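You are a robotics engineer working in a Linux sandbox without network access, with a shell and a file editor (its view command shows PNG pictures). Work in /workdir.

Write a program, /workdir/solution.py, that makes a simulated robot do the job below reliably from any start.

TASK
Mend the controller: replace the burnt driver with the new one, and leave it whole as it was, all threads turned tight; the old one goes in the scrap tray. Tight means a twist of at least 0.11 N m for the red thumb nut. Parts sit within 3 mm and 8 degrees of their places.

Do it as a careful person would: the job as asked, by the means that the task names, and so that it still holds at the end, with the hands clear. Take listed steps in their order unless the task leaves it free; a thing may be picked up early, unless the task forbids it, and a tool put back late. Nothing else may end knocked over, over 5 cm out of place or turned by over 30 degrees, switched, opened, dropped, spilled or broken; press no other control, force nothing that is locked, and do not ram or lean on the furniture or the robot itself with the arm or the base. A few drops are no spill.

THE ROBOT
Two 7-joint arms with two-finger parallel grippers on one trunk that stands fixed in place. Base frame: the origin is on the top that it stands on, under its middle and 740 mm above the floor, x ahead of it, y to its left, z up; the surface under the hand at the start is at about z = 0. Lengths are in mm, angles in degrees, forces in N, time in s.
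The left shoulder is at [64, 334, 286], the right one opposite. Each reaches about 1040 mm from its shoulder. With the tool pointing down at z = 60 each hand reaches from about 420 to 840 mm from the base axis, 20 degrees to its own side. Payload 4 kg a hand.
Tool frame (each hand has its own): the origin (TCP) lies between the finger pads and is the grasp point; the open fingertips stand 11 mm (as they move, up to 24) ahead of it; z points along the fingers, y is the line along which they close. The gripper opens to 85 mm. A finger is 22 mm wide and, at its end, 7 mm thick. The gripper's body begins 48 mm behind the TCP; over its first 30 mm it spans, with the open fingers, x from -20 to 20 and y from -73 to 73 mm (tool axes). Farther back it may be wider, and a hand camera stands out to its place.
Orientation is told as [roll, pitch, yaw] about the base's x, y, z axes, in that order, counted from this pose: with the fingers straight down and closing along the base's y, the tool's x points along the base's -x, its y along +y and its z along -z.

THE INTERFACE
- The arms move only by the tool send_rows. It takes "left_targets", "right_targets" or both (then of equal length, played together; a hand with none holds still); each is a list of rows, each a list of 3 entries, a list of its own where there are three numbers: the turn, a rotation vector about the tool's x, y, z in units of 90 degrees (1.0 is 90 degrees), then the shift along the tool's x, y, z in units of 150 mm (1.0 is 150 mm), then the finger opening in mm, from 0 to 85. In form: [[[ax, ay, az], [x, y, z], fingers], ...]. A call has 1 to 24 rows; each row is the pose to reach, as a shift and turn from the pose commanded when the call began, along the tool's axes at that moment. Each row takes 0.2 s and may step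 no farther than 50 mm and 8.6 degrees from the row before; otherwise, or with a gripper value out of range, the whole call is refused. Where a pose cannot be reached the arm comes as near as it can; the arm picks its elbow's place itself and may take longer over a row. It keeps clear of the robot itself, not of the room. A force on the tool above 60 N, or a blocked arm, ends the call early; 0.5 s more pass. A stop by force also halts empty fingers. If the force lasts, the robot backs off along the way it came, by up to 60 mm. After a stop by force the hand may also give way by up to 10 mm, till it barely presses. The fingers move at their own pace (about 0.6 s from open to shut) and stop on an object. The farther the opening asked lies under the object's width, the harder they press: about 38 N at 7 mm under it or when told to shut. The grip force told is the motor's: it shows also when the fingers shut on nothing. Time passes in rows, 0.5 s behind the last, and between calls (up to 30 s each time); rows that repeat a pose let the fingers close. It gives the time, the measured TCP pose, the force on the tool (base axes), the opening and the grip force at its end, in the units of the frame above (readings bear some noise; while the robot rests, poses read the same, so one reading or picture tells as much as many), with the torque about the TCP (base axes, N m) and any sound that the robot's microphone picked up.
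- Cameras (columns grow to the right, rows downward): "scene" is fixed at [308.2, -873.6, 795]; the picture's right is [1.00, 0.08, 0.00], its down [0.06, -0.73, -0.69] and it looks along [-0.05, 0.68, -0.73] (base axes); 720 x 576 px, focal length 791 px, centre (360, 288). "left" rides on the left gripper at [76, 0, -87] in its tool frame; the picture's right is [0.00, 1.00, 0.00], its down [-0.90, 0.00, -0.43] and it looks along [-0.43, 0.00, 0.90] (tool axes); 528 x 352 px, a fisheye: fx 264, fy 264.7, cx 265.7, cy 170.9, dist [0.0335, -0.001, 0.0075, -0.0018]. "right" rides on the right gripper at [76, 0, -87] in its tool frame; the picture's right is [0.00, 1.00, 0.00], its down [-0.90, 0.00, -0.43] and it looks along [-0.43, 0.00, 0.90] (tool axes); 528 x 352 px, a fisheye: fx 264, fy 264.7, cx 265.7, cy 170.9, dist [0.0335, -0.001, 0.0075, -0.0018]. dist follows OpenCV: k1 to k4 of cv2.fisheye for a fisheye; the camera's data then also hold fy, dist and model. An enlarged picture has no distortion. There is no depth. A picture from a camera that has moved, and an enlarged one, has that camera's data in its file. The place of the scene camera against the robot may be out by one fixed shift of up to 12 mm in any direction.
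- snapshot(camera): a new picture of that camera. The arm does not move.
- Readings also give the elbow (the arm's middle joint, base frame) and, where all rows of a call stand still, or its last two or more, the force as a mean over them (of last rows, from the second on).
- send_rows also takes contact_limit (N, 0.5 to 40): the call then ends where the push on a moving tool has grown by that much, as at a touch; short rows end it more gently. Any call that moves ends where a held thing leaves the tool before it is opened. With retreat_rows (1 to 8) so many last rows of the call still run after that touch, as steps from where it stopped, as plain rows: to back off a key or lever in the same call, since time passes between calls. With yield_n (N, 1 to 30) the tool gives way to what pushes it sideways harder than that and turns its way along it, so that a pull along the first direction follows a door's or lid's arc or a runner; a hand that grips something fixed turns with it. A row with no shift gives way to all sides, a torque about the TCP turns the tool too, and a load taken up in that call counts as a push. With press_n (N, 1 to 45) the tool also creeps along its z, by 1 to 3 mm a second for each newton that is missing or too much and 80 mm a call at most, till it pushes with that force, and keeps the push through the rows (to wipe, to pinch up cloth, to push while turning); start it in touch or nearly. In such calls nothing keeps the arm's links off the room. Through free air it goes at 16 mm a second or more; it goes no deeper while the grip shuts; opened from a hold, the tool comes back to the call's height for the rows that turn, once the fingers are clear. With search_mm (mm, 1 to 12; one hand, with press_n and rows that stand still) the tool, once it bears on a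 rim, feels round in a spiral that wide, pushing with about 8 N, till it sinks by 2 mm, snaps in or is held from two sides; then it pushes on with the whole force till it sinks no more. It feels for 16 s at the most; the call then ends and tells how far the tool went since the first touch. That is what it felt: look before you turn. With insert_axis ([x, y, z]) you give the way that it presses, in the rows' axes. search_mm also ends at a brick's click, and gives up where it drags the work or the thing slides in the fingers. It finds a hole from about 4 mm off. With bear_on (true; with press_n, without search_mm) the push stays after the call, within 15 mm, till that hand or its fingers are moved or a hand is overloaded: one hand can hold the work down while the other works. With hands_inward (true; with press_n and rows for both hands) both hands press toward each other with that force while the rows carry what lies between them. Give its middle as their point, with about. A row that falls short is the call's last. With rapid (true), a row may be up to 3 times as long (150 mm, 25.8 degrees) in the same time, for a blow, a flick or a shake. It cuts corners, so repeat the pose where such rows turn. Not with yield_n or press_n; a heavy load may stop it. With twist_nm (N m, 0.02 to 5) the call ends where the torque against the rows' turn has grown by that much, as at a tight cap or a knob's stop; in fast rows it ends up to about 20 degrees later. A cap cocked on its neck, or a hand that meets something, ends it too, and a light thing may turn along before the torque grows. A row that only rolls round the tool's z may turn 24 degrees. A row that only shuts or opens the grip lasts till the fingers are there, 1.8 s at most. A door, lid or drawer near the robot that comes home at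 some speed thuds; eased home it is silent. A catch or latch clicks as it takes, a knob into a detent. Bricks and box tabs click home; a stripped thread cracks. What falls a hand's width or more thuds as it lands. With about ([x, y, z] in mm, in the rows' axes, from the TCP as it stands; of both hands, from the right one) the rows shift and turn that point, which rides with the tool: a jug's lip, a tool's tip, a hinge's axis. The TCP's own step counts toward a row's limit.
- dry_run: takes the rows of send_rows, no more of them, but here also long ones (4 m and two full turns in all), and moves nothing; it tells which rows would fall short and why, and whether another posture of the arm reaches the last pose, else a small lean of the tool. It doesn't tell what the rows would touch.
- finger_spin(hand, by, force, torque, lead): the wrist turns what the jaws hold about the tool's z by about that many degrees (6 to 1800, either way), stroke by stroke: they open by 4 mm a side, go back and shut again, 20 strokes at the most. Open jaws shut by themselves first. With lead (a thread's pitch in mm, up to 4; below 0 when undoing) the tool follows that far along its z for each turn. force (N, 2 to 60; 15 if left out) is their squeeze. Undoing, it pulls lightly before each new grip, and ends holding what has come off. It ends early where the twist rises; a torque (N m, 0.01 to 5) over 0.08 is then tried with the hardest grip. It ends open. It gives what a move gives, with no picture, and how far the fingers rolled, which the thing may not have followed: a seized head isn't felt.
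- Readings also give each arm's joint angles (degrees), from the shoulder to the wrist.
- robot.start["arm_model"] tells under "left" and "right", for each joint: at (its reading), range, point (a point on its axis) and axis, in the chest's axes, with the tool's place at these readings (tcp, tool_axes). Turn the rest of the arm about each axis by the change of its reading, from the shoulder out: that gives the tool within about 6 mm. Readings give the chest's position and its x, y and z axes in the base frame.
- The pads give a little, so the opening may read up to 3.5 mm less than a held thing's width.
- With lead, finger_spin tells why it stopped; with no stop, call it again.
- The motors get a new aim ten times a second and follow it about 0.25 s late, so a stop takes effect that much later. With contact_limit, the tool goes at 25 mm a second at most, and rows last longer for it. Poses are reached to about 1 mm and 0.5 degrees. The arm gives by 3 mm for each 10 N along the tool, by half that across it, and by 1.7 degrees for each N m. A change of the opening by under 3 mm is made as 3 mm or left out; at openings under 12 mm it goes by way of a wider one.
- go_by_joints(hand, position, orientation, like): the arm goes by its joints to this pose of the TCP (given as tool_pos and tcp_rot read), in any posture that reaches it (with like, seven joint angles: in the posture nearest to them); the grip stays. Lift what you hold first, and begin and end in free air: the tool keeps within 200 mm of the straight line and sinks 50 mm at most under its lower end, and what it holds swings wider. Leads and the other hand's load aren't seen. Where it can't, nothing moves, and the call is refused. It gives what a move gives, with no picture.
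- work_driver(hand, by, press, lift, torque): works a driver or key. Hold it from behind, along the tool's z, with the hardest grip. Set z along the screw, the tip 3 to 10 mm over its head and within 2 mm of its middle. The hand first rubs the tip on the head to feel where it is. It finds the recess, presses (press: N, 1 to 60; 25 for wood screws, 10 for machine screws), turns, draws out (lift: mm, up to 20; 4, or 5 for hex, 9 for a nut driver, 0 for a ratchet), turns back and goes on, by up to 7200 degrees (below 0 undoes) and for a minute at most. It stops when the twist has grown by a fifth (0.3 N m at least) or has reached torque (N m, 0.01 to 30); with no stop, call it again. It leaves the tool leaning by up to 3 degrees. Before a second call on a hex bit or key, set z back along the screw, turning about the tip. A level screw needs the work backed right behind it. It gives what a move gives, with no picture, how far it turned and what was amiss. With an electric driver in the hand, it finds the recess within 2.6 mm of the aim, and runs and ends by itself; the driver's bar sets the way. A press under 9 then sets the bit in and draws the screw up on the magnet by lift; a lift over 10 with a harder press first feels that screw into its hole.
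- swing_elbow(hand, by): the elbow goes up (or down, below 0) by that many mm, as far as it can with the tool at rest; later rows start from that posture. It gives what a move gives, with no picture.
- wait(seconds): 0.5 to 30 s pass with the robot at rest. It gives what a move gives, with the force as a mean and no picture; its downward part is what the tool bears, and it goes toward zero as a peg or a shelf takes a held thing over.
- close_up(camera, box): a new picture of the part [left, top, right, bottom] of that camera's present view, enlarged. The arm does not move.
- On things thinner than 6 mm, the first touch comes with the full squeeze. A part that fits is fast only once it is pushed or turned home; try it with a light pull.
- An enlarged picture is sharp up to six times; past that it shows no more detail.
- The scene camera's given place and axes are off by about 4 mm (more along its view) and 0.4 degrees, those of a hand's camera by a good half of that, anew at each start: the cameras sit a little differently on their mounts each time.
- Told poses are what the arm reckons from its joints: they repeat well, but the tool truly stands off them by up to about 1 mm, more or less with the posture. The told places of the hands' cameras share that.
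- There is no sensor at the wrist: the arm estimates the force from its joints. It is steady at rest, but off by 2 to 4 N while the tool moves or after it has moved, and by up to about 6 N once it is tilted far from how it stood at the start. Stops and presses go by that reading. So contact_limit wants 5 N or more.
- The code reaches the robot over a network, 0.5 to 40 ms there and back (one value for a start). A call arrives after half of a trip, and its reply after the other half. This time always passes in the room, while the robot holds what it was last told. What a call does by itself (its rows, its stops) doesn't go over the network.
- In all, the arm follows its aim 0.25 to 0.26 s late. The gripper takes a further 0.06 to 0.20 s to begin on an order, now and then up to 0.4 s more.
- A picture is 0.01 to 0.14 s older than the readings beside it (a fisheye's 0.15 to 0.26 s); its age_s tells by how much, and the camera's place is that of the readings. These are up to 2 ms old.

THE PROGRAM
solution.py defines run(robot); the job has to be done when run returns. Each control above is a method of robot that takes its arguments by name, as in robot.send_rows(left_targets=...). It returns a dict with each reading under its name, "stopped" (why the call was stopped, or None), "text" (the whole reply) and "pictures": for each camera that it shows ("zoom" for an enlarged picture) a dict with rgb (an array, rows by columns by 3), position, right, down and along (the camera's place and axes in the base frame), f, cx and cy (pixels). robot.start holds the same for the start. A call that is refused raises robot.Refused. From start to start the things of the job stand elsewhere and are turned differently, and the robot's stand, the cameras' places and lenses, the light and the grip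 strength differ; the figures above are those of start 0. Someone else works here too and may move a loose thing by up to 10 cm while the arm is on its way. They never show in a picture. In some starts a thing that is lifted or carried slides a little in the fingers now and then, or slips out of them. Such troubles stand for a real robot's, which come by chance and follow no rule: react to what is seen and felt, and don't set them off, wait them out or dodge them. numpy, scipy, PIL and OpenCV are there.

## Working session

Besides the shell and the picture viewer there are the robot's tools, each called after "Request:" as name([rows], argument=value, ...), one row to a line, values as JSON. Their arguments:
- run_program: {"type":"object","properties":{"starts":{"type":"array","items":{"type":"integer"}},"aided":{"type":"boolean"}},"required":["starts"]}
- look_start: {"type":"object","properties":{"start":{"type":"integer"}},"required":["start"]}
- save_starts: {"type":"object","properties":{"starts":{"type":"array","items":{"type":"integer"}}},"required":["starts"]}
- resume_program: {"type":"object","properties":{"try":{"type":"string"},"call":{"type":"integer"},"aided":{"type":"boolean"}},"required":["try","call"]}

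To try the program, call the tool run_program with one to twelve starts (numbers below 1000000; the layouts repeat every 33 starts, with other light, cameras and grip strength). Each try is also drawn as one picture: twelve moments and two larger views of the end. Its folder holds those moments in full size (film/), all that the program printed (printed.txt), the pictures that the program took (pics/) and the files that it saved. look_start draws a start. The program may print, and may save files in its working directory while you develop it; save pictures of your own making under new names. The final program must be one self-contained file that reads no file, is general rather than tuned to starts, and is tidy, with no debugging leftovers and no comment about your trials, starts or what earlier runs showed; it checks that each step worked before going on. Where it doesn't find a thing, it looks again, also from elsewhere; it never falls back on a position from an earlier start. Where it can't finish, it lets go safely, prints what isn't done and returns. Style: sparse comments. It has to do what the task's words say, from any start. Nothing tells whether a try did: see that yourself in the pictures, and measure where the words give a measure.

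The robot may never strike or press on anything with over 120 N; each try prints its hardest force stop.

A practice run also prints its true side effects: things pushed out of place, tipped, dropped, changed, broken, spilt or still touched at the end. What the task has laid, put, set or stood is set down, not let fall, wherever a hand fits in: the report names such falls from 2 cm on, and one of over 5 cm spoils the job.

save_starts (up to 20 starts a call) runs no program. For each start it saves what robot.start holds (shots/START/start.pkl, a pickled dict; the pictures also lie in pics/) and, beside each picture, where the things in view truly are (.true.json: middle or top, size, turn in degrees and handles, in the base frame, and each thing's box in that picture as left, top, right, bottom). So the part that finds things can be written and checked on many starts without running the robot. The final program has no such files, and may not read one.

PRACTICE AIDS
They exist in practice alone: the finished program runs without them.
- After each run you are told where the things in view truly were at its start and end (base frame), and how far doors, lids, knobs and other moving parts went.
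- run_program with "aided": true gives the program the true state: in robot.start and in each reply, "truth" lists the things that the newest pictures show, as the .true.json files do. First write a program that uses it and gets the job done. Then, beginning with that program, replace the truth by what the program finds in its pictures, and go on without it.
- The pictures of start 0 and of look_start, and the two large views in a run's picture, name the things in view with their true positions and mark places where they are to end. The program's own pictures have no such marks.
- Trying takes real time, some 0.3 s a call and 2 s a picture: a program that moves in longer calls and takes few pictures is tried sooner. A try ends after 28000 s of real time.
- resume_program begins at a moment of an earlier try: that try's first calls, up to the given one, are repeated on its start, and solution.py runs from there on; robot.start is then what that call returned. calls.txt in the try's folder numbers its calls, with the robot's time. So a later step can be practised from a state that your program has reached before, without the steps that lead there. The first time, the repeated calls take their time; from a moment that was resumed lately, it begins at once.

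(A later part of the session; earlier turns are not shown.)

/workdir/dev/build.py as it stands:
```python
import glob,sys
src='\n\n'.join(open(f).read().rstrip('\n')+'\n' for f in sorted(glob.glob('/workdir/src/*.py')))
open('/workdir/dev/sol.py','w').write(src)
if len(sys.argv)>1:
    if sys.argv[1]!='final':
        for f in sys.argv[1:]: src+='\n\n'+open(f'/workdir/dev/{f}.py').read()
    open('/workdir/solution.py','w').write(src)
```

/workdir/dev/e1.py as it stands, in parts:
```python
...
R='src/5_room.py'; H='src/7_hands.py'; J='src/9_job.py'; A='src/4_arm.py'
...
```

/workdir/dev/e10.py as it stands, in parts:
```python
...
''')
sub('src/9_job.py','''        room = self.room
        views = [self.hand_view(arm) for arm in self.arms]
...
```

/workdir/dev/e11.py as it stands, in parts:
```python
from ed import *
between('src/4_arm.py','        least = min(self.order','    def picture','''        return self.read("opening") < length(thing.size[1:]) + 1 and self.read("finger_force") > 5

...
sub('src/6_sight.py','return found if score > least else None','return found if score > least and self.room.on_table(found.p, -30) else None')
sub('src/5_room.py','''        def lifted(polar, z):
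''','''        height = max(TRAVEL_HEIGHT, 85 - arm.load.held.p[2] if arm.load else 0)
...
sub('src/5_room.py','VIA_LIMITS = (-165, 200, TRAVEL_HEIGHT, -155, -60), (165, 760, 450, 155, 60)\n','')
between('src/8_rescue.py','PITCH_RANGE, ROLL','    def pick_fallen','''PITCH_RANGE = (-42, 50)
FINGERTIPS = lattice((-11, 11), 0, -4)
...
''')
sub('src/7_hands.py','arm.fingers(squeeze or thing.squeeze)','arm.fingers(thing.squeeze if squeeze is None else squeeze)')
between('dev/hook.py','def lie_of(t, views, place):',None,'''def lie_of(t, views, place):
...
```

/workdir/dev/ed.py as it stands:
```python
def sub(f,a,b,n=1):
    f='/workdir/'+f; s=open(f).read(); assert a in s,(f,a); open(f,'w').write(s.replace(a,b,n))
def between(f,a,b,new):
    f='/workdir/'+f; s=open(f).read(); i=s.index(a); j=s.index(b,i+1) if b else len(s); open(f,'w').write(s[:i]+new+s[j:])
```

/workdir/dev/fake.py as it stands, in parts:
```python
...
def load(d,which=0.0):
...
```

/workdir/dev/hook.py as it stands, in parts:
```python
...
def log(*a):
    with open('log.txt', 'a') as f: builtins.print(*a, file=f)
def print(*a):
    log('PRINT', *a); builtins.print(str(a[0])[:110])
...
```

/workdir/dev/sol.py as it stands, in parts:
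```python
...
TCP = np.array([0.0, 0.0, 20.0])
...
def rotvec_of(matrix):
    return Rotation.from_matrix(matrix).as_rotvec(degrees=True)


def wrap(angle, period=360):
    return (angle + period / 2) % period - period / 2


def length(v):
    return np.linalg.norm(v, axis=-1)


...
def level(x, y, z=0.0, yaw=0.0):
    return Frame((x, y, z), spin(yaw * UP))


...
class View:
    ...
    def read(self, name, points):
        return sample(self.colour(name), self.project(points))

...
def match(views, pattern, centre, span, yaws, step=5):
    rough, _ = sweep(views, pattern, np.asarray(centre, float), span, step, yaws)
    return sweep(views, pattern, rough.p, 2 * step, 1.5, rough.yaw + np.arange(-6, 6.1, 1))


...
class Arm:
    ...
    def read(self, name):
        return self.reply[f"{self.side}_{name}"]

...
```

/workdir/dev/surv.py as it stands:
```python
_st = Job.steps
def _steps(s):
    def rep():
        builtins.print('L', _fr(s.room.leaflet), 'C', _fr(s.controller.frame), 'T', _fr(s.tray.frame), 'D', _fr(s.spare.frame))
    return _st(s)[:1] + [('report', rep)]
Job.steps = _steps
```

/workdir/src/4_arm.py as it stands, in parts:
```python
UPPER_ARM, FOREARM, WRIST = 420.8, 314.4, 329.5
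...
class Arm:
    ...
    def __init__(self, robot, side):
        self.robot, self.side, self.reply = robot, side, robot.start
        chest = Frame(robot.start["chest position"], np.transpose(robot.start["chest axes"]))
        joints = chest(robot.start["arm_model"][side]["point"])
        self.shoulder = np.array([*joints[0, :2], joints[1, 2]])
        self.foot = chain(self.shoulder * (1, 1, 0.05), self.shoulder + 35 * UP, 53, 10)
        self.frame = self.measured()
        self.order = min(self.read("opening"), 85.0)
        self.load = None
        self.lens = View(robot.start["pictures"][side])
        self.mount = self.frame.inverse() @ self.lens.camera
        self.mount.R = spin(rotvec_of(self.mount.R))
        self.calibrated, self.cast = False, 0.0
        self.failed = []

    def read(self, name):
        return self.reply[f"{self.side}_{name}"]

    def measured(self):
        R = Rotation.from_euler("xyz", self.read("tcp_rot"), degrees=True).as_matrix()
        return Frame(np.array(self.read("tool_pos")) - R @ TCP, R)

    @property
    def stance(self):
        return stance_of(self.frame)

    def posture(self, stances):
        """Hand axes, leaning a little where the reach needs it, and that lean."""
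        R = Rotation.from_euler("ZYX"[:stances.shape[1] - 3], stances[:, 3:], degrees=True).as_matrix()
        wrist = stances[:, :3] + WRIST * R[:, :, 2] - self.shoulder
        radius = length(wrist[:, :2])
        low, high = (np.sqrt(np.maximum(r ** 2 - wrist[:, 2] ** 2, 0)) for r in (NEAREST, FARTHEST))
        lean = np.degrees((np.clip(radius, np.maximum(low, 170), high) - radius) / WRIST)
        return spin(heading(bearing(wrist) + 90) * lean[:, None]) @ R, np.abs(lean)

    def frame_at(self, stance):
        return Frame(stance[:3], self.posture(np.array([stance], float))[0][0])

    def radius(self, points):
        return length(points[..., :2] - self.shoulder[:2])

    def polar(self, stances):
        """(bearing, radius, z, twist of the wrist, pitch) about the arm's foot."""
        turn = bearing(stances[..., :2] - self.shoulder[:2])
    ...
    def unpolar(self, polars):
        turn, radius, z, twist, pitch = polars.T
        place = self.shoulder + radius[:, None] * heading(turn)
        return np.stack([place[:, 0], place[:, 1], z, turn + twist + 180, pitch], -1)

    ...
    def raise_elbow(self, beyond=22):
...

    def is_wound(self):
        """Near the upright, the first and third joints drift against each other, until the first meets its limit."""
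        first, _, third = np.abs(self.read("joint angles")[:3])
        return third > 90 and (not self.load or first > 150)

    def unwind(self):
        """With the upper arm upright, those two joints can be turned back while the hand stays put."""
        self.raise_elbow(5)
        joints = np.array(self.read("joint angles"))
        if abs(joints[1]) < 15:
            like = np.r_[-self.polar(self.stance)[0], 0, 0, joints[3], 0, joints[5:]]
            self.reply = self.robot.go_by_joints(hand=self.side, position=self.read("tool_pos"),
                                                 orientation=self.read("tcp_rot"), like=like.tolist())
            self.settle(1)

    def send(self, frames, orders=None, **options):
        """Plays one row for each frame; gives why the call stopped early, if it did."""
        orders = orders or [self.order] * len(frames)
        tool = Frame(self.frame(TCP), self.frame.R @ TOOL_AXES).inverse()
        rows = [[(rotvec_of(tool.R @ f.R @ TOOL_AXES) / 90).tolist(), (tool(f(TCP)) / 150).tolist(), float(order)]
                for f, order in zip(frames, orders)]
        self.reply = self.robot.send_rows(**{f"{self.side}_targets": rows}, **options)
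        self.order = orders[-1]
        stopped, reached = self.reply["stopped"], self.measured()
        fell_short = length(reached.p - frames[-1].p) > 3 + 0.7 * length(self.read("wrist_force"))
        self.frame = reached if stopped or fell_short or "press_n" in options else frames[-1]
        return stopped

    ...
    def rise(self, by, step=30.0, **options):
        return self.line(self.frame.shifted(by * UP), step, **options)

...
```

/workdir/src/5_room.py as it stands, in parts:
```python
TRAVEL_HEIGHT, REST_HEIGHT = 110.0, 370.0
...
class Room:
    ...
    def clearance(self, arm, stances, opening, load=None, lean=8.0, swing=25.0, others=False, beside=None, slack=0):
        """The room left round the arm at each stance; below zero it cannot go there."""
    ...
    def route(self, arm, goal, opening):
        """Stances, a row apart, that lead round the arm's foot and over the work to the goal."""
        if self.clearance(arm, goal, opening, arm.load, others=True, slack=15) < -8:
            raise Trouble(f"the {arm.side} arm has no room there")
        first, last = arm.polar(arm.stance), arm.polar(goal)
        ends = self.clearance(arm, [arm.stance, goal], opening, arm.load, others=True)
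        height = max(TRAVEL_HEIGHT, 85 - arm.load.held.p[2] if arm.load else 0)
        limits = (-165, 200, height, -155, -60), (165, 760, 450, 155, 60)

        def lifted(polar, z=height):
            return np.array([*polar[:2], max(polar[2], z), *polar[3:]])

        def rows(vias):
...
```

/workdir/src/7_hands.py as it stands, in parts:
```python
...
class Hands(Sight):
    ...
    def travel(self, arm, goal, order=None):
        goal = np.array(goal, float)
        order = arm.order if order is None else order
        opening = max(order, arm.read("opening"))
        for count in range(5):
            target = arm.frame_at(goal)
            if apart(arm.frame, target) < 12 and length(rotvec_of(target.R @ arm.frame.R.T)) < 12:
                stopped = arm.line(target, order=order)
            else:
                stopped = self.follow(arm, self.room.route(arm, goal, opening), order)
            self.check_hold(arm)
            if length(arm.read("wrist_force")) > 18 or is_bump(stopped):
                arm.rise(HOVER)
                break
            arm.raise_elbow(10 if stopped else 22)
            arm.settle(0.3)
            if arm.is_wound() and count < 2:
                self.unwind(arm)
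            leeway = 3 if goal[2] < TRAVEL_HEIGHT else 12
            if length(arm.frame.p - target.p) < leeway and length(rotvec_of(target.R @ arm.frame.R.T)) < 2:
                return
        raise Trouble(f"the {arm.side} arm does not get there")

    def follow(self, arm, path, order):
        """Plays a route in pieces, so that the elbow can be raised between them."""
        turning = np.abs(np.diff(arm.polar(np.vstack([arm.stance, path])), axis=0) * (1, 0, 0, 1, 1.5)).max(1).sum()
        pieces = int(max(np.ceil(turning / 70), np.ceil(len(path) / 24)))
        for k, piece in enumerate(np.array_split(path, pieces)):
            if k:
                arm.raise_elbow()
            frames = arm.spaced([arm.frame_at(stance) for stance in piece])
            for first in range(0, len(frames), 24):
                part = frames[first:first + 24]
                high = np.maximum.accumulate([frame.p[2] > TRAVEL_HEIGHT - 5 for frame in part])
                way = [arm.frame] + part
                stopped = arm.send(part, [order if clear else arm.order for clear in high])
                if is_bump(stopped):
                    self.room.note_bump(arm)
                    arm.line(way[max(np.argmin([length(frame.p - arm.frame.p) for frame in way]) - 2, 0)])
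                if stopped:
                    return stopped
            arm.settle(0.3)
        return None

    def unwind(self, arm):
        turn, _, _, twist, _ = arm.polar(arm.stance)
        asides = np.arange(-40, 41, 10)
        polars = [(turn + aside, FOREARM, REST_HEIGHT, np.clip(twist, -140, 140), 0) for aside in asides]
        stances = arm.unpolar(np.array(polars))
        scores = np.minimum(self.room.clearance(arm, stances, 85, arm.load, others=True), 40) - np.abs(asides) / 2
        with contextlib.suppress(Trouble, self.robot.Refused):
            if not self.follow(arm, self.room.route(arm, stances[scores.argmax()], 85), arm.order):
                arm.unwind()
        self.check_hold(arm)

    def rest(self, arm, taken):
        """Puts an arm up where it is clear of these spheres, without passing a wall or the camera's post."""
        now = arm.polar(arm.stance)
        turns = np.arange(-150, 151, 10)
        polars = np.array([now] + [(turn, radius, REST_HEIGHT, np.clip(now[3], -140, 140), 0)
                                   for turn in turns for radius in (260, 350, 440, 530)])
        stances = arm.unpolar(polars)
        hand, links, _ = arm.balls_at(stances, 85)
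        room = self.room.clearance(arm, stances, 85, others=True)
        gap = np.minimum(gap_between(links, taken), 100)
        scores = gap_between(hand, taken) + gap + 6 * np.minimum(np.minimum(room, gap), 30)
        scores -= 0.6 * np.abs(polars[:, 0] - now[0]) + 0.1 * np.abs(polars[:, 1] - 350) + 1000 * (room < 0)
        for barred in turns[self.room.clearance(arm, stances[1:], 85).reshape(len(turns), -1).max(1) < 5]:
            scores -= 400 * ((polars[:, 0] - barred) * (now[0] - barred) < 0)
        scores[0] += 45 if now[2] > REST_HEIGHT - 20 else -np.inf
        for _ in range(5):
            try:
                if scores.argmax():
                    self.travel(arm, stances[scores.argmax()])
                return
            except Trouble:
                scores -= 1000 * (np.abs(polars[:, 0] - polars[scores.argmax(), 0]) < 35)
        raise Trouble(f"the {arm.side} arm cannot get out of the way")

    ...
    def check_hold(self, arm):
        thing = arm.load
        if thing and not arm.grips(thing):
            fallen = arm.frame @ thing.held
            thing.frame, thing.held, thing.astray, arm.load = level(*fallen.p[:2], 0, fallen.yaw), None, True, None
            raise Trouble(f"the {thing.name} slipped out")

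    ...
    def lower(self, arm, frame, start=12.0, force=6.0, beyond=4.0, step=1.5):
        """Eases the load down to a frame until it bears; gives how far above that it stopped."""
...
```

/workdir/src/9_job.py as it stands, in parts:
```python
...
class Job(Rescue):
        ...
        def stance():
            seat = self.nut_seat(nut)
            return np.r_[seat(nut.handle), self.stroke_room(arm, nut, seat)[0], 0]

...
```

```bash
cd /workdir; cat > dev/q0.py <<'E'
import pickle,glob,numpy as np,re
Q={}
for f in glob.glob('shots/*/start.pkl'):
    s=pickle.load(open(f,'rb')); n=int(f.split('/')[1])
    for h in ('left','right'): Q[n,h[0]]=(np.array(s[h+'_joint angles']),np.array(s[h+'_tool_pos']))
print(s['arm_model']['right']['axis'][0],s['arm_model']['right']['axis'][6],s['arm_model']['right']['range'])
for f in glob.glob('runs/0[2-4]*/log.txt'):
    n=int(f.split('start')[1].split('/')[0])
    for l in open(f).read().split('\n')[:3]:
        m=re.match(r'#[12] t\S+ \S+ ([lr])\d+ .* p (\S+ \S+ \S+) r .* q((?: -?\d+){7})',l)
        if m and (n,m[1]) not in Q: Q[n,m[1]]=(np.array(m[3].split(),float),np.array(m[2].split(),float))
print(len(Q))
for (n,h),(q,p) in sorted(Q.items()):
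    sg=1 if h=='r' else -1; turn=np.degrees(np.arctan2(p[1]+330*sg,p[0]-60)); dev=q[0]-sg*turn
    if abs(dev)>60 or abs(q[2])>70 or abs(q[4])>45 or q[5]<20 or abs(q[6])>168: print(n,n%33,h,q.round().astype(int),p.round().astype(int),int(dev))
E
python3 dev/q0.py
```

```text
[0.0, 0.0, 1.0] [-0.0003, -0.0007, 1.0] [[-175.0, 175.0], [-126.0, 126.0], [-175.0, 175.0], [2.0, 145.0], [-175.0, 175.0], [-117.0, 117.0], [-175.0, 175.0]]
232
27 27 l [  35   18   70  100  -18   75 -141] [419 444 288] 52
36 3 r [  58   13   95   90  -13   91 -143] [ 381 -435  391] 76
40 7 r [-43  32 -86  77  32  99 143] [ 456 -296  391] -47
41 8 l [-46  25 -77  79  24  95 152] [447 309 390] -49
67 1 r [  54   19   96   88  -19   94 -139] [ 396 -422  390] 69
73 7 r [  36   26   75   74  -25   97 -146] [ 483 -395  390] 44
103 4 l [  35   21   79   81  -20   94 -139] [432 453 390] 53
107 8 l [-49  26 -96  87  26  96 135] [387 248 391] -63
139 7 r [-42  35 -91  77  36 101 139] [ 457 -293  390] -47
140 8 l [-44  30 -84  77  30  98 145] [454 298 390] -48
142 10 r [  48   25   87   81  -26   97 -145] [ 452 -375  390] 54
173 8 l [123 -41  70  85  40 106 136] [425 337 391] 124
202 4 l [  34   22   75   93  -21   82 -137] [431 456 316] 52
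205 7 r [121 -30  75  99  29  90 131] [ 379 -261  344] 109
206 8 l [  41   34   75   94  -33   78 -142] [491 365 254] 46
208 10 r [  38   24   73   88  -23   85 -144] [ 463 -408  328] 48
209 11 r [  39   19   77  100  -19   76 -138] [ 408 -448  293] 57
217 19 l [  33   26   73  100  -26   74 -133] [435 452 262] 50
```

```bash
cd /workdir; cat > /tmp/e.py <<'E'
import sys; sys.path.insert(0,'/workdir/dev')
from ed import *
f='src/4_arm.py'
sub(f,'''        joints = chest(robot.start["arm_model"][side]["point"])
''','''        model = robot.start["arm_model"][side]
        joints, self.sense = chest(model["point"]), np.sign(model["axis"][0][2])
''')
sub(f,'''    def posture(self, stances):''','''    @property
    def joints(self):
        """The joint angles, with the first and last counted like the bearing and the twist."""
        return self.sense * np.array(self.read("joint angles"))

    @property
    def here(self):
        """The polar stance; near half a turn of twist, only the last joint tells which way round that is."""
        polar = self.polar(self.stance)
        if abs(polar[3]) > 150:
            polar[3] = self.joints[6] + wrap(polar[3] - self.joints[6])
        return polar

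    def posture(self, stances):''')
between(f,'    def is_wound(self):','    def send(self','''    def is_wound(self):
        """Whether the shoulder or the wrist has drifted half round; with a load, only if a limit is near."""
        drift = max(abs(self.joints[0] - self.here[0]), abs(self.joints[4]) - 30)
        return drift > 90 and (not self.load or np.abs(self.joints[::2]).max() > 150)

    def go_upright(self, stance):
        """Goes by the joints to a stance that has the upper arm upright and the forearm level."""
        turn, _, _, twist, _ = self.sense * self.polar(stance)
        self.reply = self.robot.go_by_joints(hand=self.side, position=(stance[:3] + TCP).tolist(),
                                             orientation=[0, 0, float(wrap(stance[3]))],
                                             like=[float(turn), 0, 0, 90, 0, 90, float(twist)])
        self.frame = self.measured()

''')
f='src/7_hands.py'
sub(f,'''            if arm.is_wound() and count < 2:
                self.unwind(arm)
''','')
sub(f,'''        for count in range(5):
            target''','''        for count in range(5):
            if count < 3 and arm.is_wound():
                self.unwind(arm)
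            target''')
sub(f,'''            if length(arm.frame.p - target.p) < leeway and length(rotvec_of(target.R @ arm.frame.R.T)) < 2:
                return
''','''            there = length(arm.frame.p - target.p) < leeway and length(rotvec_of(target.R @ arm.frame.R.T)) < 2
            if there and (count > 1 or not arm.is_wound()):
                return
''')
between(f,'    def unwind(self, arm):','    def rest(self','''    def unwind(self, arm):
        """Turns drifted joints back, high up and with the upper arm upright, so that the hand hardly moves."""
        turn, _, _, twist, _ = arm.here
        asides = np.arange(-40, 41, 10)
        polars = [(turn + aside, FOREARM, REST_HEIGHT, np.clip(twist, -100, 100), 0) for aside in asides]
        stances = arm.unpolar(np.array(polars))
        scores = np.minimum(self.room.clearance(arm, stances, 85, arm.load, others=True), 40) - np.abs(asides) / 2
        with contextlib.suppress(Trouble, self.robot.Refused):
            self.follow(arm, self.room.route(arm, stances[scores.argmax()], 85), arm.order)
            if arm.frame.p[2] > REST_HEIGHT - 30:
                arm.raise_elbow(5)
                arm.go_upright(stances[scores.argmax()])
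        self.check_hold(arm)

''')
import re
for f in ('src/5_room.py','src/7_hands.py','src/8_rescue.py','src/9_job.py'):
    s=open('/workdir/'+f).read(); print(f,s.count('arm.polar(arm.stance)')); open('/workdir/'+f,'w').write(s.replace('arm.polar(arm.stance)','arm.here'))
E
python3 /tmp/e.py; python3 dev/build.py hook surv; python3 - <<'E'
import pickle,numpy as np
s=pickle.load(open('/workdir/shots/205/start.pkl','rb'))
print(np.round(s['arm_model']['right']['axis'],2).tolist(), s['arm_model']['right']['at'])
E
```

```text
src/5_room.py 1
src/7_hands.py 3
src/8_rescue.py 0
src/9_job.py 0
[[0.0, 0.0, 1.0], [-0.86, -0.52, 0.0], [-0.26, 0.43, -0.86], [-0.66, 0.57, 0.49], [-0.66, -0.75, 0.0], [-0.75, 0.66, 0.0], [-0.0, -0.0, 1.0]] [121.24, -30.47, 74.66, 99.02, 29.25, 89.74, 131.16]
```

Request:
run_program(starts=[173,205,75,50,206], aided=true)

```text
start 173: the program ran to its end; ended at 49 s after 29 calls; force stops 0; side effects: none; picture: runs/043_start173/film.png
truly, at the start (base frame, mm): plotter controller middle [143.0, -44.0, 33.0], turned 104.0 degrees; fan hood middle [143.0, -44.0, 36.0], turned 104.0 degrees; driver middle [225.0, 201.0, 11.0], turned -91.0 degrees; red thumb nut middle [156.0, -98.0, 63.0], turned 104.0 degrees; red thumb nut middle [129.0, 10.0, 63.0], turned 104.0 degrees; scrap tray top [55.0, 150.0, 4.0], turned 2.0 degrees; spares holder middle [155.0, 215.0, 6.0], turned 90.0 degrees
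truly, at the end (base frame, mm): plotter controller middle [143.0, -44.0, 33.0], turned 104.0 degrees; fan hood middle [143.0, -44.0, 36.0], turned 104.0 degrees; driver middle [225.0, 201.0, 11.0], turned -91.0 degrees; red thumb nut middle [156.0, -98.0, 63.0], turned 104.0 degrees; red thumb nut middle [129.0, 10.0, 63.0], turned 104.0 degrees; scrap tray top [55.0, 150.0, 4.0], turned 2.0 degrees; scrap tray middle [55.0, 150.0, 14.0], turned 2.0 degrees; spares holder middle [155.0, 215.0, 6.0], turned 90.0 degrees; leaflet middle [-191.0, -75.0, 133.0], turned 90.0 degrees
L -187.0 -73.0 0.0 y90.0 t0.0 C 144.0 -45.0 0.0 y-75.0 t0.0 T 58.5 150.0 0.0 y2.0 t0.0 D 229.1 198.1 0.0 y0.0 t0.0
The controller is mended.

start 205: the program ran to its end; ended at 42 s after 26 calls; force stops 0; side effects: none; picture: runs/043_start205/film.png
truly, at the start (base frame, mm): plotter controller middle [137.0, -90.0, 33.0], turned 101.0 degrees; fan hood middle [137.0, -90.0, 36.0], turned 101.0 degrees; driver middle [133.0, 37.0, 11.0], turned 151.0 degrees; red thumb nut middle [147.0, -145.0, 63.0], turned 101.0 degrees; red thumb nut middle [126.0, -35.0, 63.0], turned 101.0 degrees; scrap tray top [50.0, 126.0, 4.0], turned -173.0 degrees; spares holder middle [155.0, 215.0, 6.0], turned 90.0 degrees
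truly, at the end (base frame, mm): plotter controller middle [137.0, -90.0, 33.0], turned 101.0 degrees; fan hood middle [137.0, -90.0, 36.0], turned 101.0 degrees; driver middle [133.0, 37.0, 11.0], turned 151.0 degrees; red thumb nut middle [147.0, -145.0, 63.0], turned 101.0 degrees; red thumb nut middle [126.0, -35.0, 63.0], turned 101.0 degrees; scrap tray top [50.0, 126.0, 4.0], turned -173.0 degrees; leaflet middle [-212.0, -1.0, 133.0], turned 107.0 degrees; scrap tray middle [50.0, 126.0, 14.0], turned -173.0 degrees
L -213.0 0.5 0.0 y107.0 t0.0 C 138.5 -91.5 0.0 y-75.0 t0.0 T 20.0 151.5 0.0 y12.0 t0.0 D 133.7 33.8 0.0 y0.0 t0.0
The controller is mended.

start 75: the program ran to its end; ended at 11 s after 10 calls; force stops 0; side effects: none; picture: runs/043_start75/film.png
truly, at the start (base frame, mm): plotter controller middle [269.0, -243.0, 33.0], turned -19.0 degrees; fan hood middle [269.0, -243.0, 36.0], turned -19.0 degrees; driver middle [189.0, -385.0, 11.0], turned -34.0 degrees; red thumb nut middle [216.0, -224.0, 63.0], turned -19.0 degrees; red thumb nut middle [322.0, -261.0, 63.0], turned -19.0 degrees; scrap tray top [393.0, -383.0, 4.0], turned -120.0 degrees; leaflet middle [451.0, -126.0, 133.0], turned -45.0 degrees; spares holder middle [325.0, -474.0, 6.0], turned -45.0 degrees; scrap tray middle [393.0, -383.0, 14.0], turned -120.0 degrees
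truly, at the end (base frame, mm): plotter controller middle [269.0, -243.0, 33.0], turned -19.0 degrees; fan hood middle [269.0, -243.0, 36.0], turned -19.0 degrees; driver middle [189.0, -385.0, 11.0], turned -34.0 degrees; red thumb nut middle [216.0, -224.0, 63.0], turned -19.0 degrees; red thumb nut middle [322.0, -261.0, 63.0], turned -19.0 degrees; scrap tray top [393.0, -383.0, 4.0], turned -120.0 degrees; leaflet middle [451.0, -126.0, 133.0], turned -45.0 degrees; scrap tray middle [393.0, -383.0, 14.0], turned -120.0 degrees; spares holder middle [325.0, -474.0, 6.0], turned -45.0 degrees
L 455.5 -129.0 0.0 y-47.0 t0.0 C 268.5 -243.5 0.0 y-21.0 t0.0 T 393.5 -383.5 0.0 y61.0 t0.0 D 189.4 -382.9 0.0 y0.0 t0.0
The controller is mended.

start 50: the program ran to its end; ended at 13 s after 11 calls; force stops 0; side effects: none; picture: runs/043_start50/film.png
truly, at the start (base frame, mm): plotter controller middle [206.0, -260.0, 33.0], turned -62.0 degrees; fan hood middle [206.0, -260.0, 36.0], turned -62.0 degrees; driver middle [178.0, -468.0, 11.0], turned 110.0 degrees; red thumb nut middle [179.0, -211.0, 63.0], turned -62.0 degrees; red thumb nut middle [232.0, -310.0, 63.0], turned -62.0 degrees; scrap tray top [358.0, -348.0, 4.0], turned 129.0 degrees; leaflet middle [390.0, -29.0, 133.0], turned -30.0 degrees; spares holder middle [325.0, -474.0, 6.0], turned -45.0 degrees; scrap tray middle [358.0, -348.0, 14.0], turned 129.0 degrees
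truly, at the end (base frame, mm): plotter controller middle [206.0, -260.0, 33.0], turned -62.0 degrees; fan hood middle [206.0, -260.0, 36.0], turned -62.0 degrees; driver middle [178.0, -468.0, 11.0], turned 110.0 degrees; red thumb nut middle [179.0, -211.0, 63.0], turned -62.0 degrees; red thumb nut middle [232.0, -310.0, 63.0], turned -62.0 degrees; scrap tray top [358.0, -348.0, 4.0], turned 129.0 degrees; leaflet middle [390.0, -29.0, 133.0], turned -30.0 degrees; scrap tray middle [358.0, -348.0, 14.0], turned 129.0 degrees
L 391.5 -32.0 0.0 y-31.0 t0.0 C 208.0 -263.0 0.0 y-60.0 t0.0 T 360.0 -348.5 0.0 y-52.0 t0.0 D 173.6 -475.4 0.0 y0.0 t0.0
The controller is mended.

start 206: the program ran to its end; ended at 16 s after 12 calls; force stops 0; side effects: none; picture: runs/043_start206/film.png
truly, at the start (base frame, mm): plotter controller middle [143.0, -44.0, 33.0], turned 104.0 degrees; fan hood middle [143.0, -44.0, 36.0], turned 104.0 degrees; driver middle [225.0, 201.0, 11.0], turned -91.0 degrees; red thumb nut middle [156.0, -98.0, 63.0], turned 104.0 degrees; red thumb nut middle [129.0, 11.0, 63.0], turned 104.0 degrees; spares holder middle [155.0, 215.0, 6.0], turned 90.0 degrees
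truly, at the end (base frame, mm): plotter controller middle [143.0, -44.0, 33.0], turned 104.0 degrees; fan hood middle [143.0, -44.0, 36.0], turned 104.0 degrees; driver middle [225.0, 201.0, 11.0], turned -91.0 degrees; red thumb nut middle [156.0, -98.0, 63.0], turned 104.0 degrees; red thumb nut middle [129.0, 11.0, 63.0], turned 104.0 degrees; scrap tray top [55.0, 150.0, 4.0], turned 2.0 degrees; scrap tray middle [55.0, 150.0, 14.0], turned 2.0 degrees; spares holder middle [155.0, 215.0, 6.0], turned 90.0 degrees
L -187.5 -71.5 0.0 y90.0 t0.0 C 142.0 -44.5 0.0 y-77.0 t0.0 T 55.0 150.0 0.0 y0.0 t0.0 D 229.0 199.6 0.0 y0.0 t0.0
The controller is mended.
```

```bash
cd /workdir; for s in 173 205; do grep -E "unwind|upright|REFUSED|NOROUTE|TRAY" runs/043_start$s/log.txt | sed -E "s/ F .* q / q /; s/\{'position.*\}//" | cut -c1-150; done
```

```text
#6 t6.6 unwind/follow l2  p 409.9 291.0 389.5 r 0.4 -0.1 12.8 q 125 -35 74 87 34 102 120  
#8 t9.3 unwind/follow l1  p 401.2 269.3 390.6 r 0.2 0.0 19.2 q 123 -10 104 88 10 90 142  
#9 t10.0 unwind/follow l1  p 389.6 249.5 390.0 r -0.1 -0.1 25.6 q 123 -6 105 90 6 89 136  
#10 t10.7 unwind/follow l1  p 378.6 229.4 390.0 r -0.2 -0.1 31.8 q 124 -4 105 90 4 89 129  
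#11 t11.4 unwind/follow l1  p 364.4 210.7 390.2 r -0.2 -0.1 38.3 q 123 0 104 91 -0 88 123  
#12 t12.4 unwind/follow l1  p 351.6 194.3 389.9 r 0.2 0.1 44.5 q 123 2 104 92 -2 89 117  
#13 t13.2 unwind/follow l1  p 335.8 178.3 389.9 r -0.3 -0.1 51.4 q 124 9 110 93 -8 90 114  
#14 t14.9 unwind/raise_elbow l0 {'by': 250} p 336.0 178.5 389.6 r 0.1 0.2 51.3 q 157 2 134 92 -1 89 106  
#15 t21.4 unwind/go_upright l0  p 335.3 178.6 389.5 r 0.1 0.3 51.2 q 67 -1 38 92 0 89 100  
   match TRAY_PATTERN 58.5 150.0 0.0 y2.0 t0.0 0.73
#7 t7.5 unwind/follow r10  p 367.0 -263.5 390.3 r 0.0 -0.1 -67.8 q 101 -11 76 93 11 90 87  
#8 t8.8 unwind/raise_elbow r0 {'by': 250} p 367.2 -263.8 390.0 r 0.0 0.0 -67.7 q 86 -5 70 93 4 89 96  
#9 t12.8 unwind/go_upright r0  p 366.9 -264.0 390.1 r 0.2 -0.1 -67.7 q 50 -1 37 92 1 88 100  
   match TRAY_PATTERN 65.0 143.0 0.0 y92.0 t0.0 0.46
   match TRAY_PATTERN 20.0 151.5 0.0 y12.0 t0.0 0.62
```

```bash
cd /workdir; cat > /tmp/e.py <<'E'
import sys; sys.path.insert(0,'/workdir/dev')
from ed import *
sub('src/7_hands.py','(turn + aside, FOREARM, REST_HEIGHT,','(turn + aside, FOREARM + 45, REST_HEIGHT,')
sub('src/4_arm.py','like=[float(turn), 0, 0, 90, 0, 90, float(twist)]','like=[float(turn), 6, 0, 84, 0, 90, float(twist)]')
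sub('src/4_arm.py','has the upper arm upright and','has the upper arm about upright and')
sub('src/7_hands.py','''        turning = np.abs(np.diff(arm.polar(np.vstack([arm.stance, path])), axis=0) * (1, 0, 0, 1, 1.5)).max(1).sum()
''','''        steps = wrap(np.diff(arm.polar(np.vstack([arm.stance, path])), axis=0))
        turning = np.abs(steps * (1, 0, 0, 1, 1.5)).max(1).sum()
''')
E
python3 /tmp/e.py; python3 dev/build.py hook; cat > dev/sum.py <<'E'
import re,glob,sys
for d in sorted(glob.glob(f'/workdir/runs/{sys.argv[1]}_start*')):
    L=open(d+'/log.txt').read()
    up=[l.split(' q ')[1].split()[:3] for l in L.split('\n') if 'go_upright' in l and ' q ' in l]
    push=len(re.findall(r"fit_spare/rise.*limit': (29|34)",L)); touch=len(re.findall(r"touch_socket/lower.*limit",L))
    print(d.split('start')[1],*(f'{k}={v}' for k,v in dict(up=up,ref=L.count('REFUSED'),noroute=L.count('NOROUTE'),push=push-1,touch=touch>3 and touch,nomeas=len(re.findall(r'MEASURE .* False',L)),noheld=len(re.findall(r'HELD .* False',L)),nocal=len(re.findall(r'CAL .* False',L)),nuttry=L.count('holds_fast/rise')-2).items() if v),end=' | ')
E
```

```text
(no output)
```

Request:
run_program(starts=[173,205,116,117,118,121,122,123,124,125,126,127], aided=true)

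```text
start 173: the program ran to its end; ended at 715 s after 370 calls; force stops 0; side effects: none; picture: runs/044_start173/film.png
truly, at the start (base frame, mm): plotter controller middle [143.0, -44.0, 33.0], turned 104.0 degrees; fan hood middle [143.0, -44.0, 36.0], turned 104.0 degrees; driver middle [225.0, 201.0, 11.0], turned -91.0 degrees; red thumb nut middle [156.0, -98.0, 63.0], turned 104.0 degrees; red thumb nut middle [129.0, 10.0, 63.0], turned 104.0 degrees; scrap tray top [55.0, 150.0, 4.0], turned 2.0 degrees; spares holder middle [155.0, 215.0, 6.0], turned 90.0 degrees
truly, at the end (base frame, mm): plotter controller middle [141.0, -51.0, 33.0], turned 94.0 degrees; fan hood middle [141.0, -51.0, 36.0], turned 94.0 degrees; driver middle [141.0, -51.0, 32.0], turned 94.0 degrees; red thumb nut middle [145.0, -107.0, 63.0], turned -41.0 degrees; red thumb nut middle [138.0, 5.0, 63.0], turned -133.0 degrees; burnt driver middle [77.0, 151.0, 15.0], turned 120.0 degrees; scrap tray top [55.0, 150.0, 4.0], turned 2.0 degrees; leaflet middle [-191.0, -75.0, 133.0], turned 90.0 degrees; scrap tray middle [55.0, 150.0, 14.0], turned 2.0 degrees; spares holder middle [155.0, 215.0, 6.0], turned 90.0 degrees
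The controller is mended.

start 205: the program ran to its end; ended at 956 s after 586 calls; force stops 0; side effects: none; picture: runs/044_start205/film.png
truly, at the start (base frame, mm): plotter controller middle [137.0, -90.0, 33.0], turned 101.0 degrees; fan hood middle [137.0, -90.0, 36.0], turned 101.0 degrees; driver middle [133.0, 37.0, 11.0], turned 151.0 degrees; red thumb nut middle [147.0, -145.0, 63.0], turned 101.0 degrees; red thumb nut middle [126.0, -35.0, 63.0], turned 101.0 degrees; scrap tray top [50.0, 126.0, 4.0], turned -173.0 degrees; spares holder middle [155.0, 215.0, 6.0], turned 90.0 degrees
truly, at the end (base frame, mm): plotter controller middle [136.0, -91.0, 33.0], turned 101.0 degrees; fan hood middle [137.0, -92.0, 36.0], turned 101.0 degrees; driver middle [136.0, -91.0, 32.0], turned 101.0 degrees; red thumb nut middle [147.0, -146.0, 63.0], turned 156.0 degrees; red thumb nut middle [125.0, -36.0, 63.0], turned -163.0 degrees; burnt driver middle [31.0, 124.0, 15.0], turned 120.0 degrees; scrap tray top [50.0, 126.0, 4.0], turned -173.0 degrees; scrap tray middle [50.0, 126.0, 14.0], turned -173.0 degrees; leaflet middle [-212.0, -1.0, 133.0], turned 107.0 degrees; spares holder middle [155.0, 215.0, 6.0], turned 90.0 degrees
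fit the new driver: the new driver does not go in
fit the new driver: the new driver does not go in
fit the new driver: the new driver cannot be made out
The controller is mended.

start 116: the program ran to its end; ended at 748 s after 376 calls; force stops 0; side effects: none; picture: runs/044_start116/film.png
truly, at the start (base frame, mm): plotter controller middle [206.0, -260.0, 33.0], turned -62.0 degrees; fan hood middle [206.0, -260.0, 36.0], turned -62.0 degrees; driver middle [178.0, -468.0, 11.0], turned 110.0 degrees; red thumb nut middle [179.0, -211.0, 63.0], turned -62.0 degrees; red thumb nut middle [232.0, -310.0, 63.0], turned -62.0 degrees; scrap tray top [358.0, -348.0, 4.0], turned 129.0 degrees; leaflet middle [390.0, -29.0, 133.0], turned -30.0 degrees; spares holder middle [325.0, -474.0, 6.0], turned -45.0 degrees; scrap tray middle [358.0, -348.0, 14.0], turned 129.0 degrees
truly, at the end (base frame, mm): plotter controller middle [207.0, -259.0, 33.0], turned -63.0 degrees; fan hood middle [207.0, -258.0, 36.0], turned -63.0 degrees; driver middle [221.0, -287.0, 34.0], turned -63.0 degrees; driver middle [207.0, -259.0, 32.0], turned -63.0 degrees; red thumb nut middle [181.0, -209.0, 64.0], turned 174.0 degrees; red thumb nut middle [232.0, -309.0, 63.0], turned 60.0 degrees; burnt driver middle [345.0, -333.0, 15.0], turned -60.0 degrees; scrap tray top [358.0, -348.0, 4.0], turned 129.0 degrees; leaflet middle [390.0, -29.0, 133.0], turned -30.0 degrees
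The controller is mended.

start 117: the program ran to its end; ended at 693 s after 349 calls; force stops 0; side effects: none; picture: runs/044_start117/film.png
truly, at the start (base frame, mm): plotter controller middle [276.0, -201.0, 33.0], turned -59.0 degrees; fan hood middle [276.0, -201.0, 36.0], turned -59.0 degrees; driver middle [458.0, -424.0, 11.0], turned -5.0 degrees; red thumb nut middle [247.0, -154.0, 63.0], turned -59.0 degrees; red thumb nut middle [305.0, -249.0, 63.0], turned -59.0 degrees; scrap tray top [192.0, -351.0, 4.0], turned 130.0 degrees; leaflet middle [419.0, -28.0, 133.0], turned -56.0 degrees; spares holder middle [325.0, -474.0, 6.0], turned -45.0 degrees
truly, at the end (base frame, mm): plotter controller middle [275.0, -201.0, 33.0], turned -58.0 degrees; fan hood middle [275.0, -200.0, 36.0], turned -58.0 degrees; driver middle [258.0, -173.0, 34.0], turned -58.0 degrees; driver middle [291.0, -228.0, 34.0], turned -58.0 degrees; driver middle [275.0, -201.0, 32.0], turned -58.0 degrees; red thumb nut middle [245.0, -153.0, 63.0], turned 92.0 degrees; red thumb nut middle [304.0, -248.0, 63.0], turned 49.0 degrees; burnt driver middle [207.0, -369.0, 15.0], turned -60.0 degrees; scrap tray top [192.0, -351.0, 4.0], turned 130.0 degrees; leaflet middle [419.0, -28.0, 133.0], turned -56.0 degrees
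The controller is mended.

start 118: the program ran to its end; ended at 655 s after 331 calls; force stops 0; side effects: none; picture: runs/044_start118/film.png
truly, at the start (base frame, mm): plotter controller middle [201.0, 188.0, 33.0], turned -142.0 degrees; fan hood middle [201.0, 188.0, 36.0], turned -142.0 degrees; driver middle [187.0, -142.0, 11.0], turned -49.0 degrees; red thumb nut middle [245.0, 222.0, 63.0], turned -142.0 degrees; red thumb nut middle [156.0, 153.0, 63.0], turned -142.0 degrees; scrap tray top [230.0, -28.0, 4.0], turned 14.0 degrees; leaflet middle [460.0, -56.0, 133.0], turned -105.0 degrees; scrap tray middle [230.0, -28.0, 14.0], turned 14.0 degrees
truly, at the end (base frame, mm): plotter controller middle [201.0, 185.0, 33.0], turned -142.0 degrees; fan hood middle [202.0, 184.0, 36.0], turned -143.0 degrees; driver middle [202.0, 185.0, 32.0], turned -142.0 degrees; red thumb nut middle [246.0, 219.0, 63.0], turned -2.0 degrees; red thumb nut middle [157.0, 151.0, 63.0], turned -42.0 degrees; burnt driver middle [204.0, -31.0, 15.0], turned -150.0 degrees; scrap tray top [230.0, -28.0, 4.0], turned 14.0 degrees; scrap tray middle [230.0, -28.0, 14.0], turned 14.0 degrees; spares holder middle [95.0, -165.0, 6.0], turned -90.0 degrees
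The controller is mended.

start 121: the program ran to its end; ended at 661 s after 336 calls; force stops 0; side effects: none; picture: runs/044_start121/film.png
truly, at the start (base frame, mm): plotter controller middle [151.0, -181.0, 33.0], turned -62.0 degrees; fan hood middle [151.0, -181.0, 36.0], turned -62.0 degrees; driver middle [234.0, -313.0, 11.0], turned 99.0 degrees; red thumb nut middle [125.0, -132.0, 63.0], turned -62.0 degrees; red thumb nut middle [178.0, -230.0, 63.0], turned -62.0 degrees; scrap tray top [322.0, -267.0, 4.0], turned 54.0 degrees; leaflet middle [535.0, -137.0, 133.0], turned -34.0 degrees; spares holder middle [325.0, -474.0, 6.0], turned -45.0 degrees; scrap tray middle [322.0, -267.0, 14.0], turned 54.0 degrees
truly, at the end (base frame, mm): plotter controller middle [151.0, -181.0, 33.0], turned -61.0 degrees; fan hood middle [152.0, -181.0, 36.0], turned -61.0 degrees; driver middle [151.0, -181.0, 32.0], turned -61.0 degrees; red thumb nut middle [124.0, -132.0, 64.0], turned 52.0 degrees; red thumb nut middle [178.0, -230.0, 63.0], turned 110.0 degrees; burnt driver middle [308.0, -285.0, 15.0], turned -60.0 degrees; scrap tray top [322.0, -267.0, 4.0], turned 54.0 degrees
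The controller is mended.

start 122: the program ran to its end; ended at 783 s after 409 calls; force stops 0; side effects: none; picture: runs/044_start122/film.png
truly, at the start (base frame, mm): plotter controller middle [180.0, -202.0, 33.0], turned -86.0 degrees; fan hood middle [180.0, -202.0, 36.0], turned -86.0 degrees; driver middle [338.0, -328.0, 11.0], turned -111.0 degrees; red thumb nut middle [175.0, -146.0, 63.0], turned -86.0 degrees; red thumb nut middle [184.0, -257.0, 63.0], turned -86.0 degrees; scrap tray top [424.0, -389.0, 4.0], turned -45.0 degrees; scrap tray middle [424.0, -389.0, 14.0], turned -45.0 degrees; spares holder middle [325.0, -474.0, 6.0], turned -45.0 degrees; leaflet middle [328.0, -31.0, 133.0], turned -52.0 degrees
truly, at the end (base frame, mm): plotter controller middle [180.0, -201.0, 33.0], turned -86.0 degrees; fan hood middle [180.0, -201.0, 36.0], turned -86.0 degrees; red thumb nut middle [176.0, -146.0, 63.0], turned 39.0 degrees; red thumb nut middle [184.0, -257.0, 63.0], turned 104.0 degrees; burnt driver middle [408.0, -376.0, 15.0], turned -120.0 degrees; scrap tray top [424.0, -389.0, 4.0], turned -45.0 degrees; leaflet middle [328.0, -31.0, 133.0], turned -52.0 degrees
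The controller is mended.

start 123: the program ran to its end; ended at 683 s after 354 calls; force stops 0; side effects: none; picture: runs/044_start123/film.png
truly, at the start (base frame, mm): plotter controller middle [194.0, -109.0, 33.0], turned -46.0 degrees; fan hood middle [194.0, -109.0, 36.0], turned -46.0 degrees; driver middle [312.0, -574.0, 11.0], turned 58.0 degrees; red thumb nut middle [155.0, -69.0, 63.0], turned -46.0 degrees; red thumb nut middle [233.0, -150.0, 63.0], turned -46.0 degrees; scrap tray top [238.0, -320.0, 4.0], turned -109.0 degrees; leaflet middle [334.0, 7.0, 133.0], turned -46.0 degrees; spares holder middle [325.0, -474.0, 6.0], turned -45.0 degrees; scrap tray middle [238.0, -320.0, 14.0], turned -109.0 degrees
truly, at the end (base frame, mm): plotter controller middle [191.0, -108.0, 33.0], turned -48.0 degrees; fan hood middle [192.0, -107.0, 36.0], turned -48.0 degrees; red thumb nut middle [154.0, -66.0, 63.0], turned 110.0 degrees; red thumb nut middle [229.0, -150.0, 63.0], turned 56.0 degrees; burnt driver middle [240.0, -302.0, 15.0], turned -60.0 degrees; scrap tray top [238.0, -320.0, 4.0], turned -109.0 degrees; leaflet middle [334.0, 7.0, 133.0], turned -46.0 degrees
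The controller is mended.

start 124: the program ran to its end; ended at 661 s after 351 calls; force stops 0; side effects: none; picture: runs/044_start124/film.png
truly, at the start (base frame, mm): plotter controller middle [250.0, 198.0, 33.0], turned -135.0 degrees; fan hood middle [250.0, 198.0, 36.0], turned -135.0 degrees; driver middle [254.0, 32.0, 11.0], turned -14.0 degrees; red thumb nut middle [289.0, 238.0, 63.0], turned -135.0 degrees; red thumb nut middle [211.0, 158.0, 63.0], turned -135.0 degrees; scrap tray top [79.0, 130.0, 4.0], turned -33.0 degrees; leaflet middle [521.0, 45.0, 133.0], turned -90.0 degrees; spares holder middle [95.0, -65.0, 6.0], turned -90.0 degrees
truly, at the end (base frame, mm): plotter controller middle [252.0, 195.0, 33.0], turned -133.0 degrees; fan hood middle [251.0, 195.0, 36.0], turned -133.0 degrees; driver middle [252.0, 195.0, 32.0], turned -133.0 degrees; red thumb nut middle [290.0, 235.0, 63.0], turned 33.0 degrees; red thumb nut middle [213.0, 154.0, 63.0], turned 10.0 degrees; burnt driver middle [95.0, 114.0, 15.0], turned -120.0 degrees; scrap tray top [79.0, 130.0, 4.0], turned -33.0 degrees; spares holder middle [95.0, -65.0, 6.0], turned -90.0 degrees; scrap tray middle [79.0, 130.0, 14.0], turned -33.0 degrees
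The controller is mended.

start 125: the program ran to its end; ended at 669 s after 361 calls; force stops 0; side effects: none; picture: runs/044_start125/film.png
truly, at the start (base frame, mm): plotter controller middle [175.0, 137.0, 33.0], turned 137.0 degrees; fan hood middle [175.0, 137.0, 36.0], turned 137.0 degrees; driver middle [228.0, 420.0, 11.0], turned 168.0 degrees; red thumb nut middle [216.0, 99.0, 63.0], turned 137.0 degrees; red thumb nut middle [134.0, 175.0, 63.0], turned 137.0 degrees; scrap tray top [-2.0, 118.0, 4.0], turned -160.0 degrees; spares holder middle [155.0, 315.0, 6.0], turned 90.0 degrees
truly, at the end (base frame, mm): plotter controller middle [176.0, 133.0, 33.0], turned 135.0 degrees; fan hood middle [177.0, 133.0, 36.0], turned 135.0 degrees; driver middle [176.0, 133.0, 32.0], turned 135.0 degrees; red thumb nut middle [216.0, 93.0, 63.0], turned 31.0 degrees; red thumb nut middle [136.0, 172.0, 63.0], turned -141.0 degrees; burnt driver middle [19.0, 123.0, 15.0], turned 150.0 degrees; scrap tray top [-2.0, 118.0, 4.0], turned -160.0 degrees; scrap tray middle [-2.0, 118.0, 14.0], turned -160.0 degrees
The controller is mended.

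start 126: the program ran to its end; ended at 675 s after 347 calls; force stops 0; side effects: none; picture: runs/044_start126/film.png
truly, at the start (base frame, mm): plotter controller middle [234.0, 170.0, 33.0], turned -47.0 degrees; fan hood middle [235.0, 170.0, 36.0], turned -47.0 degrees; driver middle [140.0, 35.0, 11.0], turned -15.0 degrees; red thumb nut middle [196.0, 211.0, 63.0], turned -47.0 degrees; red thumb nut middle [273.0, 129.0, 63.0], turned -47.0 degrees; scrap tray top [225.0, -75.0, 4.0], turned -90.0 degrees; leaflet middle [481.0, 131.0, 133.0], turned -80.0 degrees; scrap tray middle [225.0, -75.0, 14.0], turned -90.0 degrees; spares holder middle [95.0, -65.0, 6.0], turned -90.0 degrees
truly, at the end (base frame, mm): plotter controller middle [235.0, 168.0, 33.0], turned -47.0 degrees; fan hood middle [236.0, 168.0, 36.0], turned -47.0 degrees; driver middle [235.0, 168.0, 32.0], turned -47.0 degrees; red thumb nut middle [197.0, 209.0, 63.0], turned 15.0 degrees; red thumb nut middle [273.0, 127.0, 63.0], turned 167.0 degrees; burnt driver middle [223.0, -55.0, 15.0], turned -60.0 degrees; scrap tray top [225.0, -75.0, 4.0], turned -90.0 degrees; spares holder middle [95.0, -65.0, 6.0], turned -90.0 degrees; scrap tray middle [225.0, -75.0, 14.0], turned -90.0 degrees
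The controller is mended.

start 127: the program ran to its end; ended at 688 s after 353 calls; force stops 0; side effects: none; picture: runs/044_start127/film.png
truly, at the start (base frame, mm): plotter controller middle [123.0, -90.0, 33.0], turned 2.0 degrees; fan hood middle [123.0, -90.0, 36.0], turned 2.0 degrees; driver middle [316.0, -368.0, 11.0], turned -159.0 degrees; red thumb nut middle [68.0, -92.0, 63.0], turned 2.0 degrees; red thumb nut middle [179.0, -88.0, 63.0], turned 2.0 degrees; scrap tray top [283.0, -247.0, 4.0], turned -16.0 degrees; leaflet middle [378.0, 44.0, 133.0], turned -47.0 degrees; spares holder middle [254.0, -403.0, 6.0], turned -45.0 degrees; scrap tray middle [283.0, -247.0, 14.0], turned -16.0 degrees
truly, at the end (base frame, mm): plotter controller middle [124.0, -87.0, 33.0], turned 2.0 degrees; fan hood middle [124.0, -87.0, 36.0], turned 2.0 degrees; driver middle [156.0, -86.0, 34.0], turned 2.0 degrees; driver middle [124.0, -87.0, 32.0], turned 2.0 degrees; red thumb nut middle [68.0, -89.0, 63.0], turned 153.0 degrees; red thumb nut middle [180.0, -85.0, 63.0], turned 44.0 degrees; burnt driver middle [260.0, -241.0, 15.0], turned 0.0 degrees; scrap tray top [284.0, -247.0, 4.0], turned -16.0 degrees; leaflet middle [378.0, 44.0, 133.0], turned -47.0 degrees
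The controller is mended.
```

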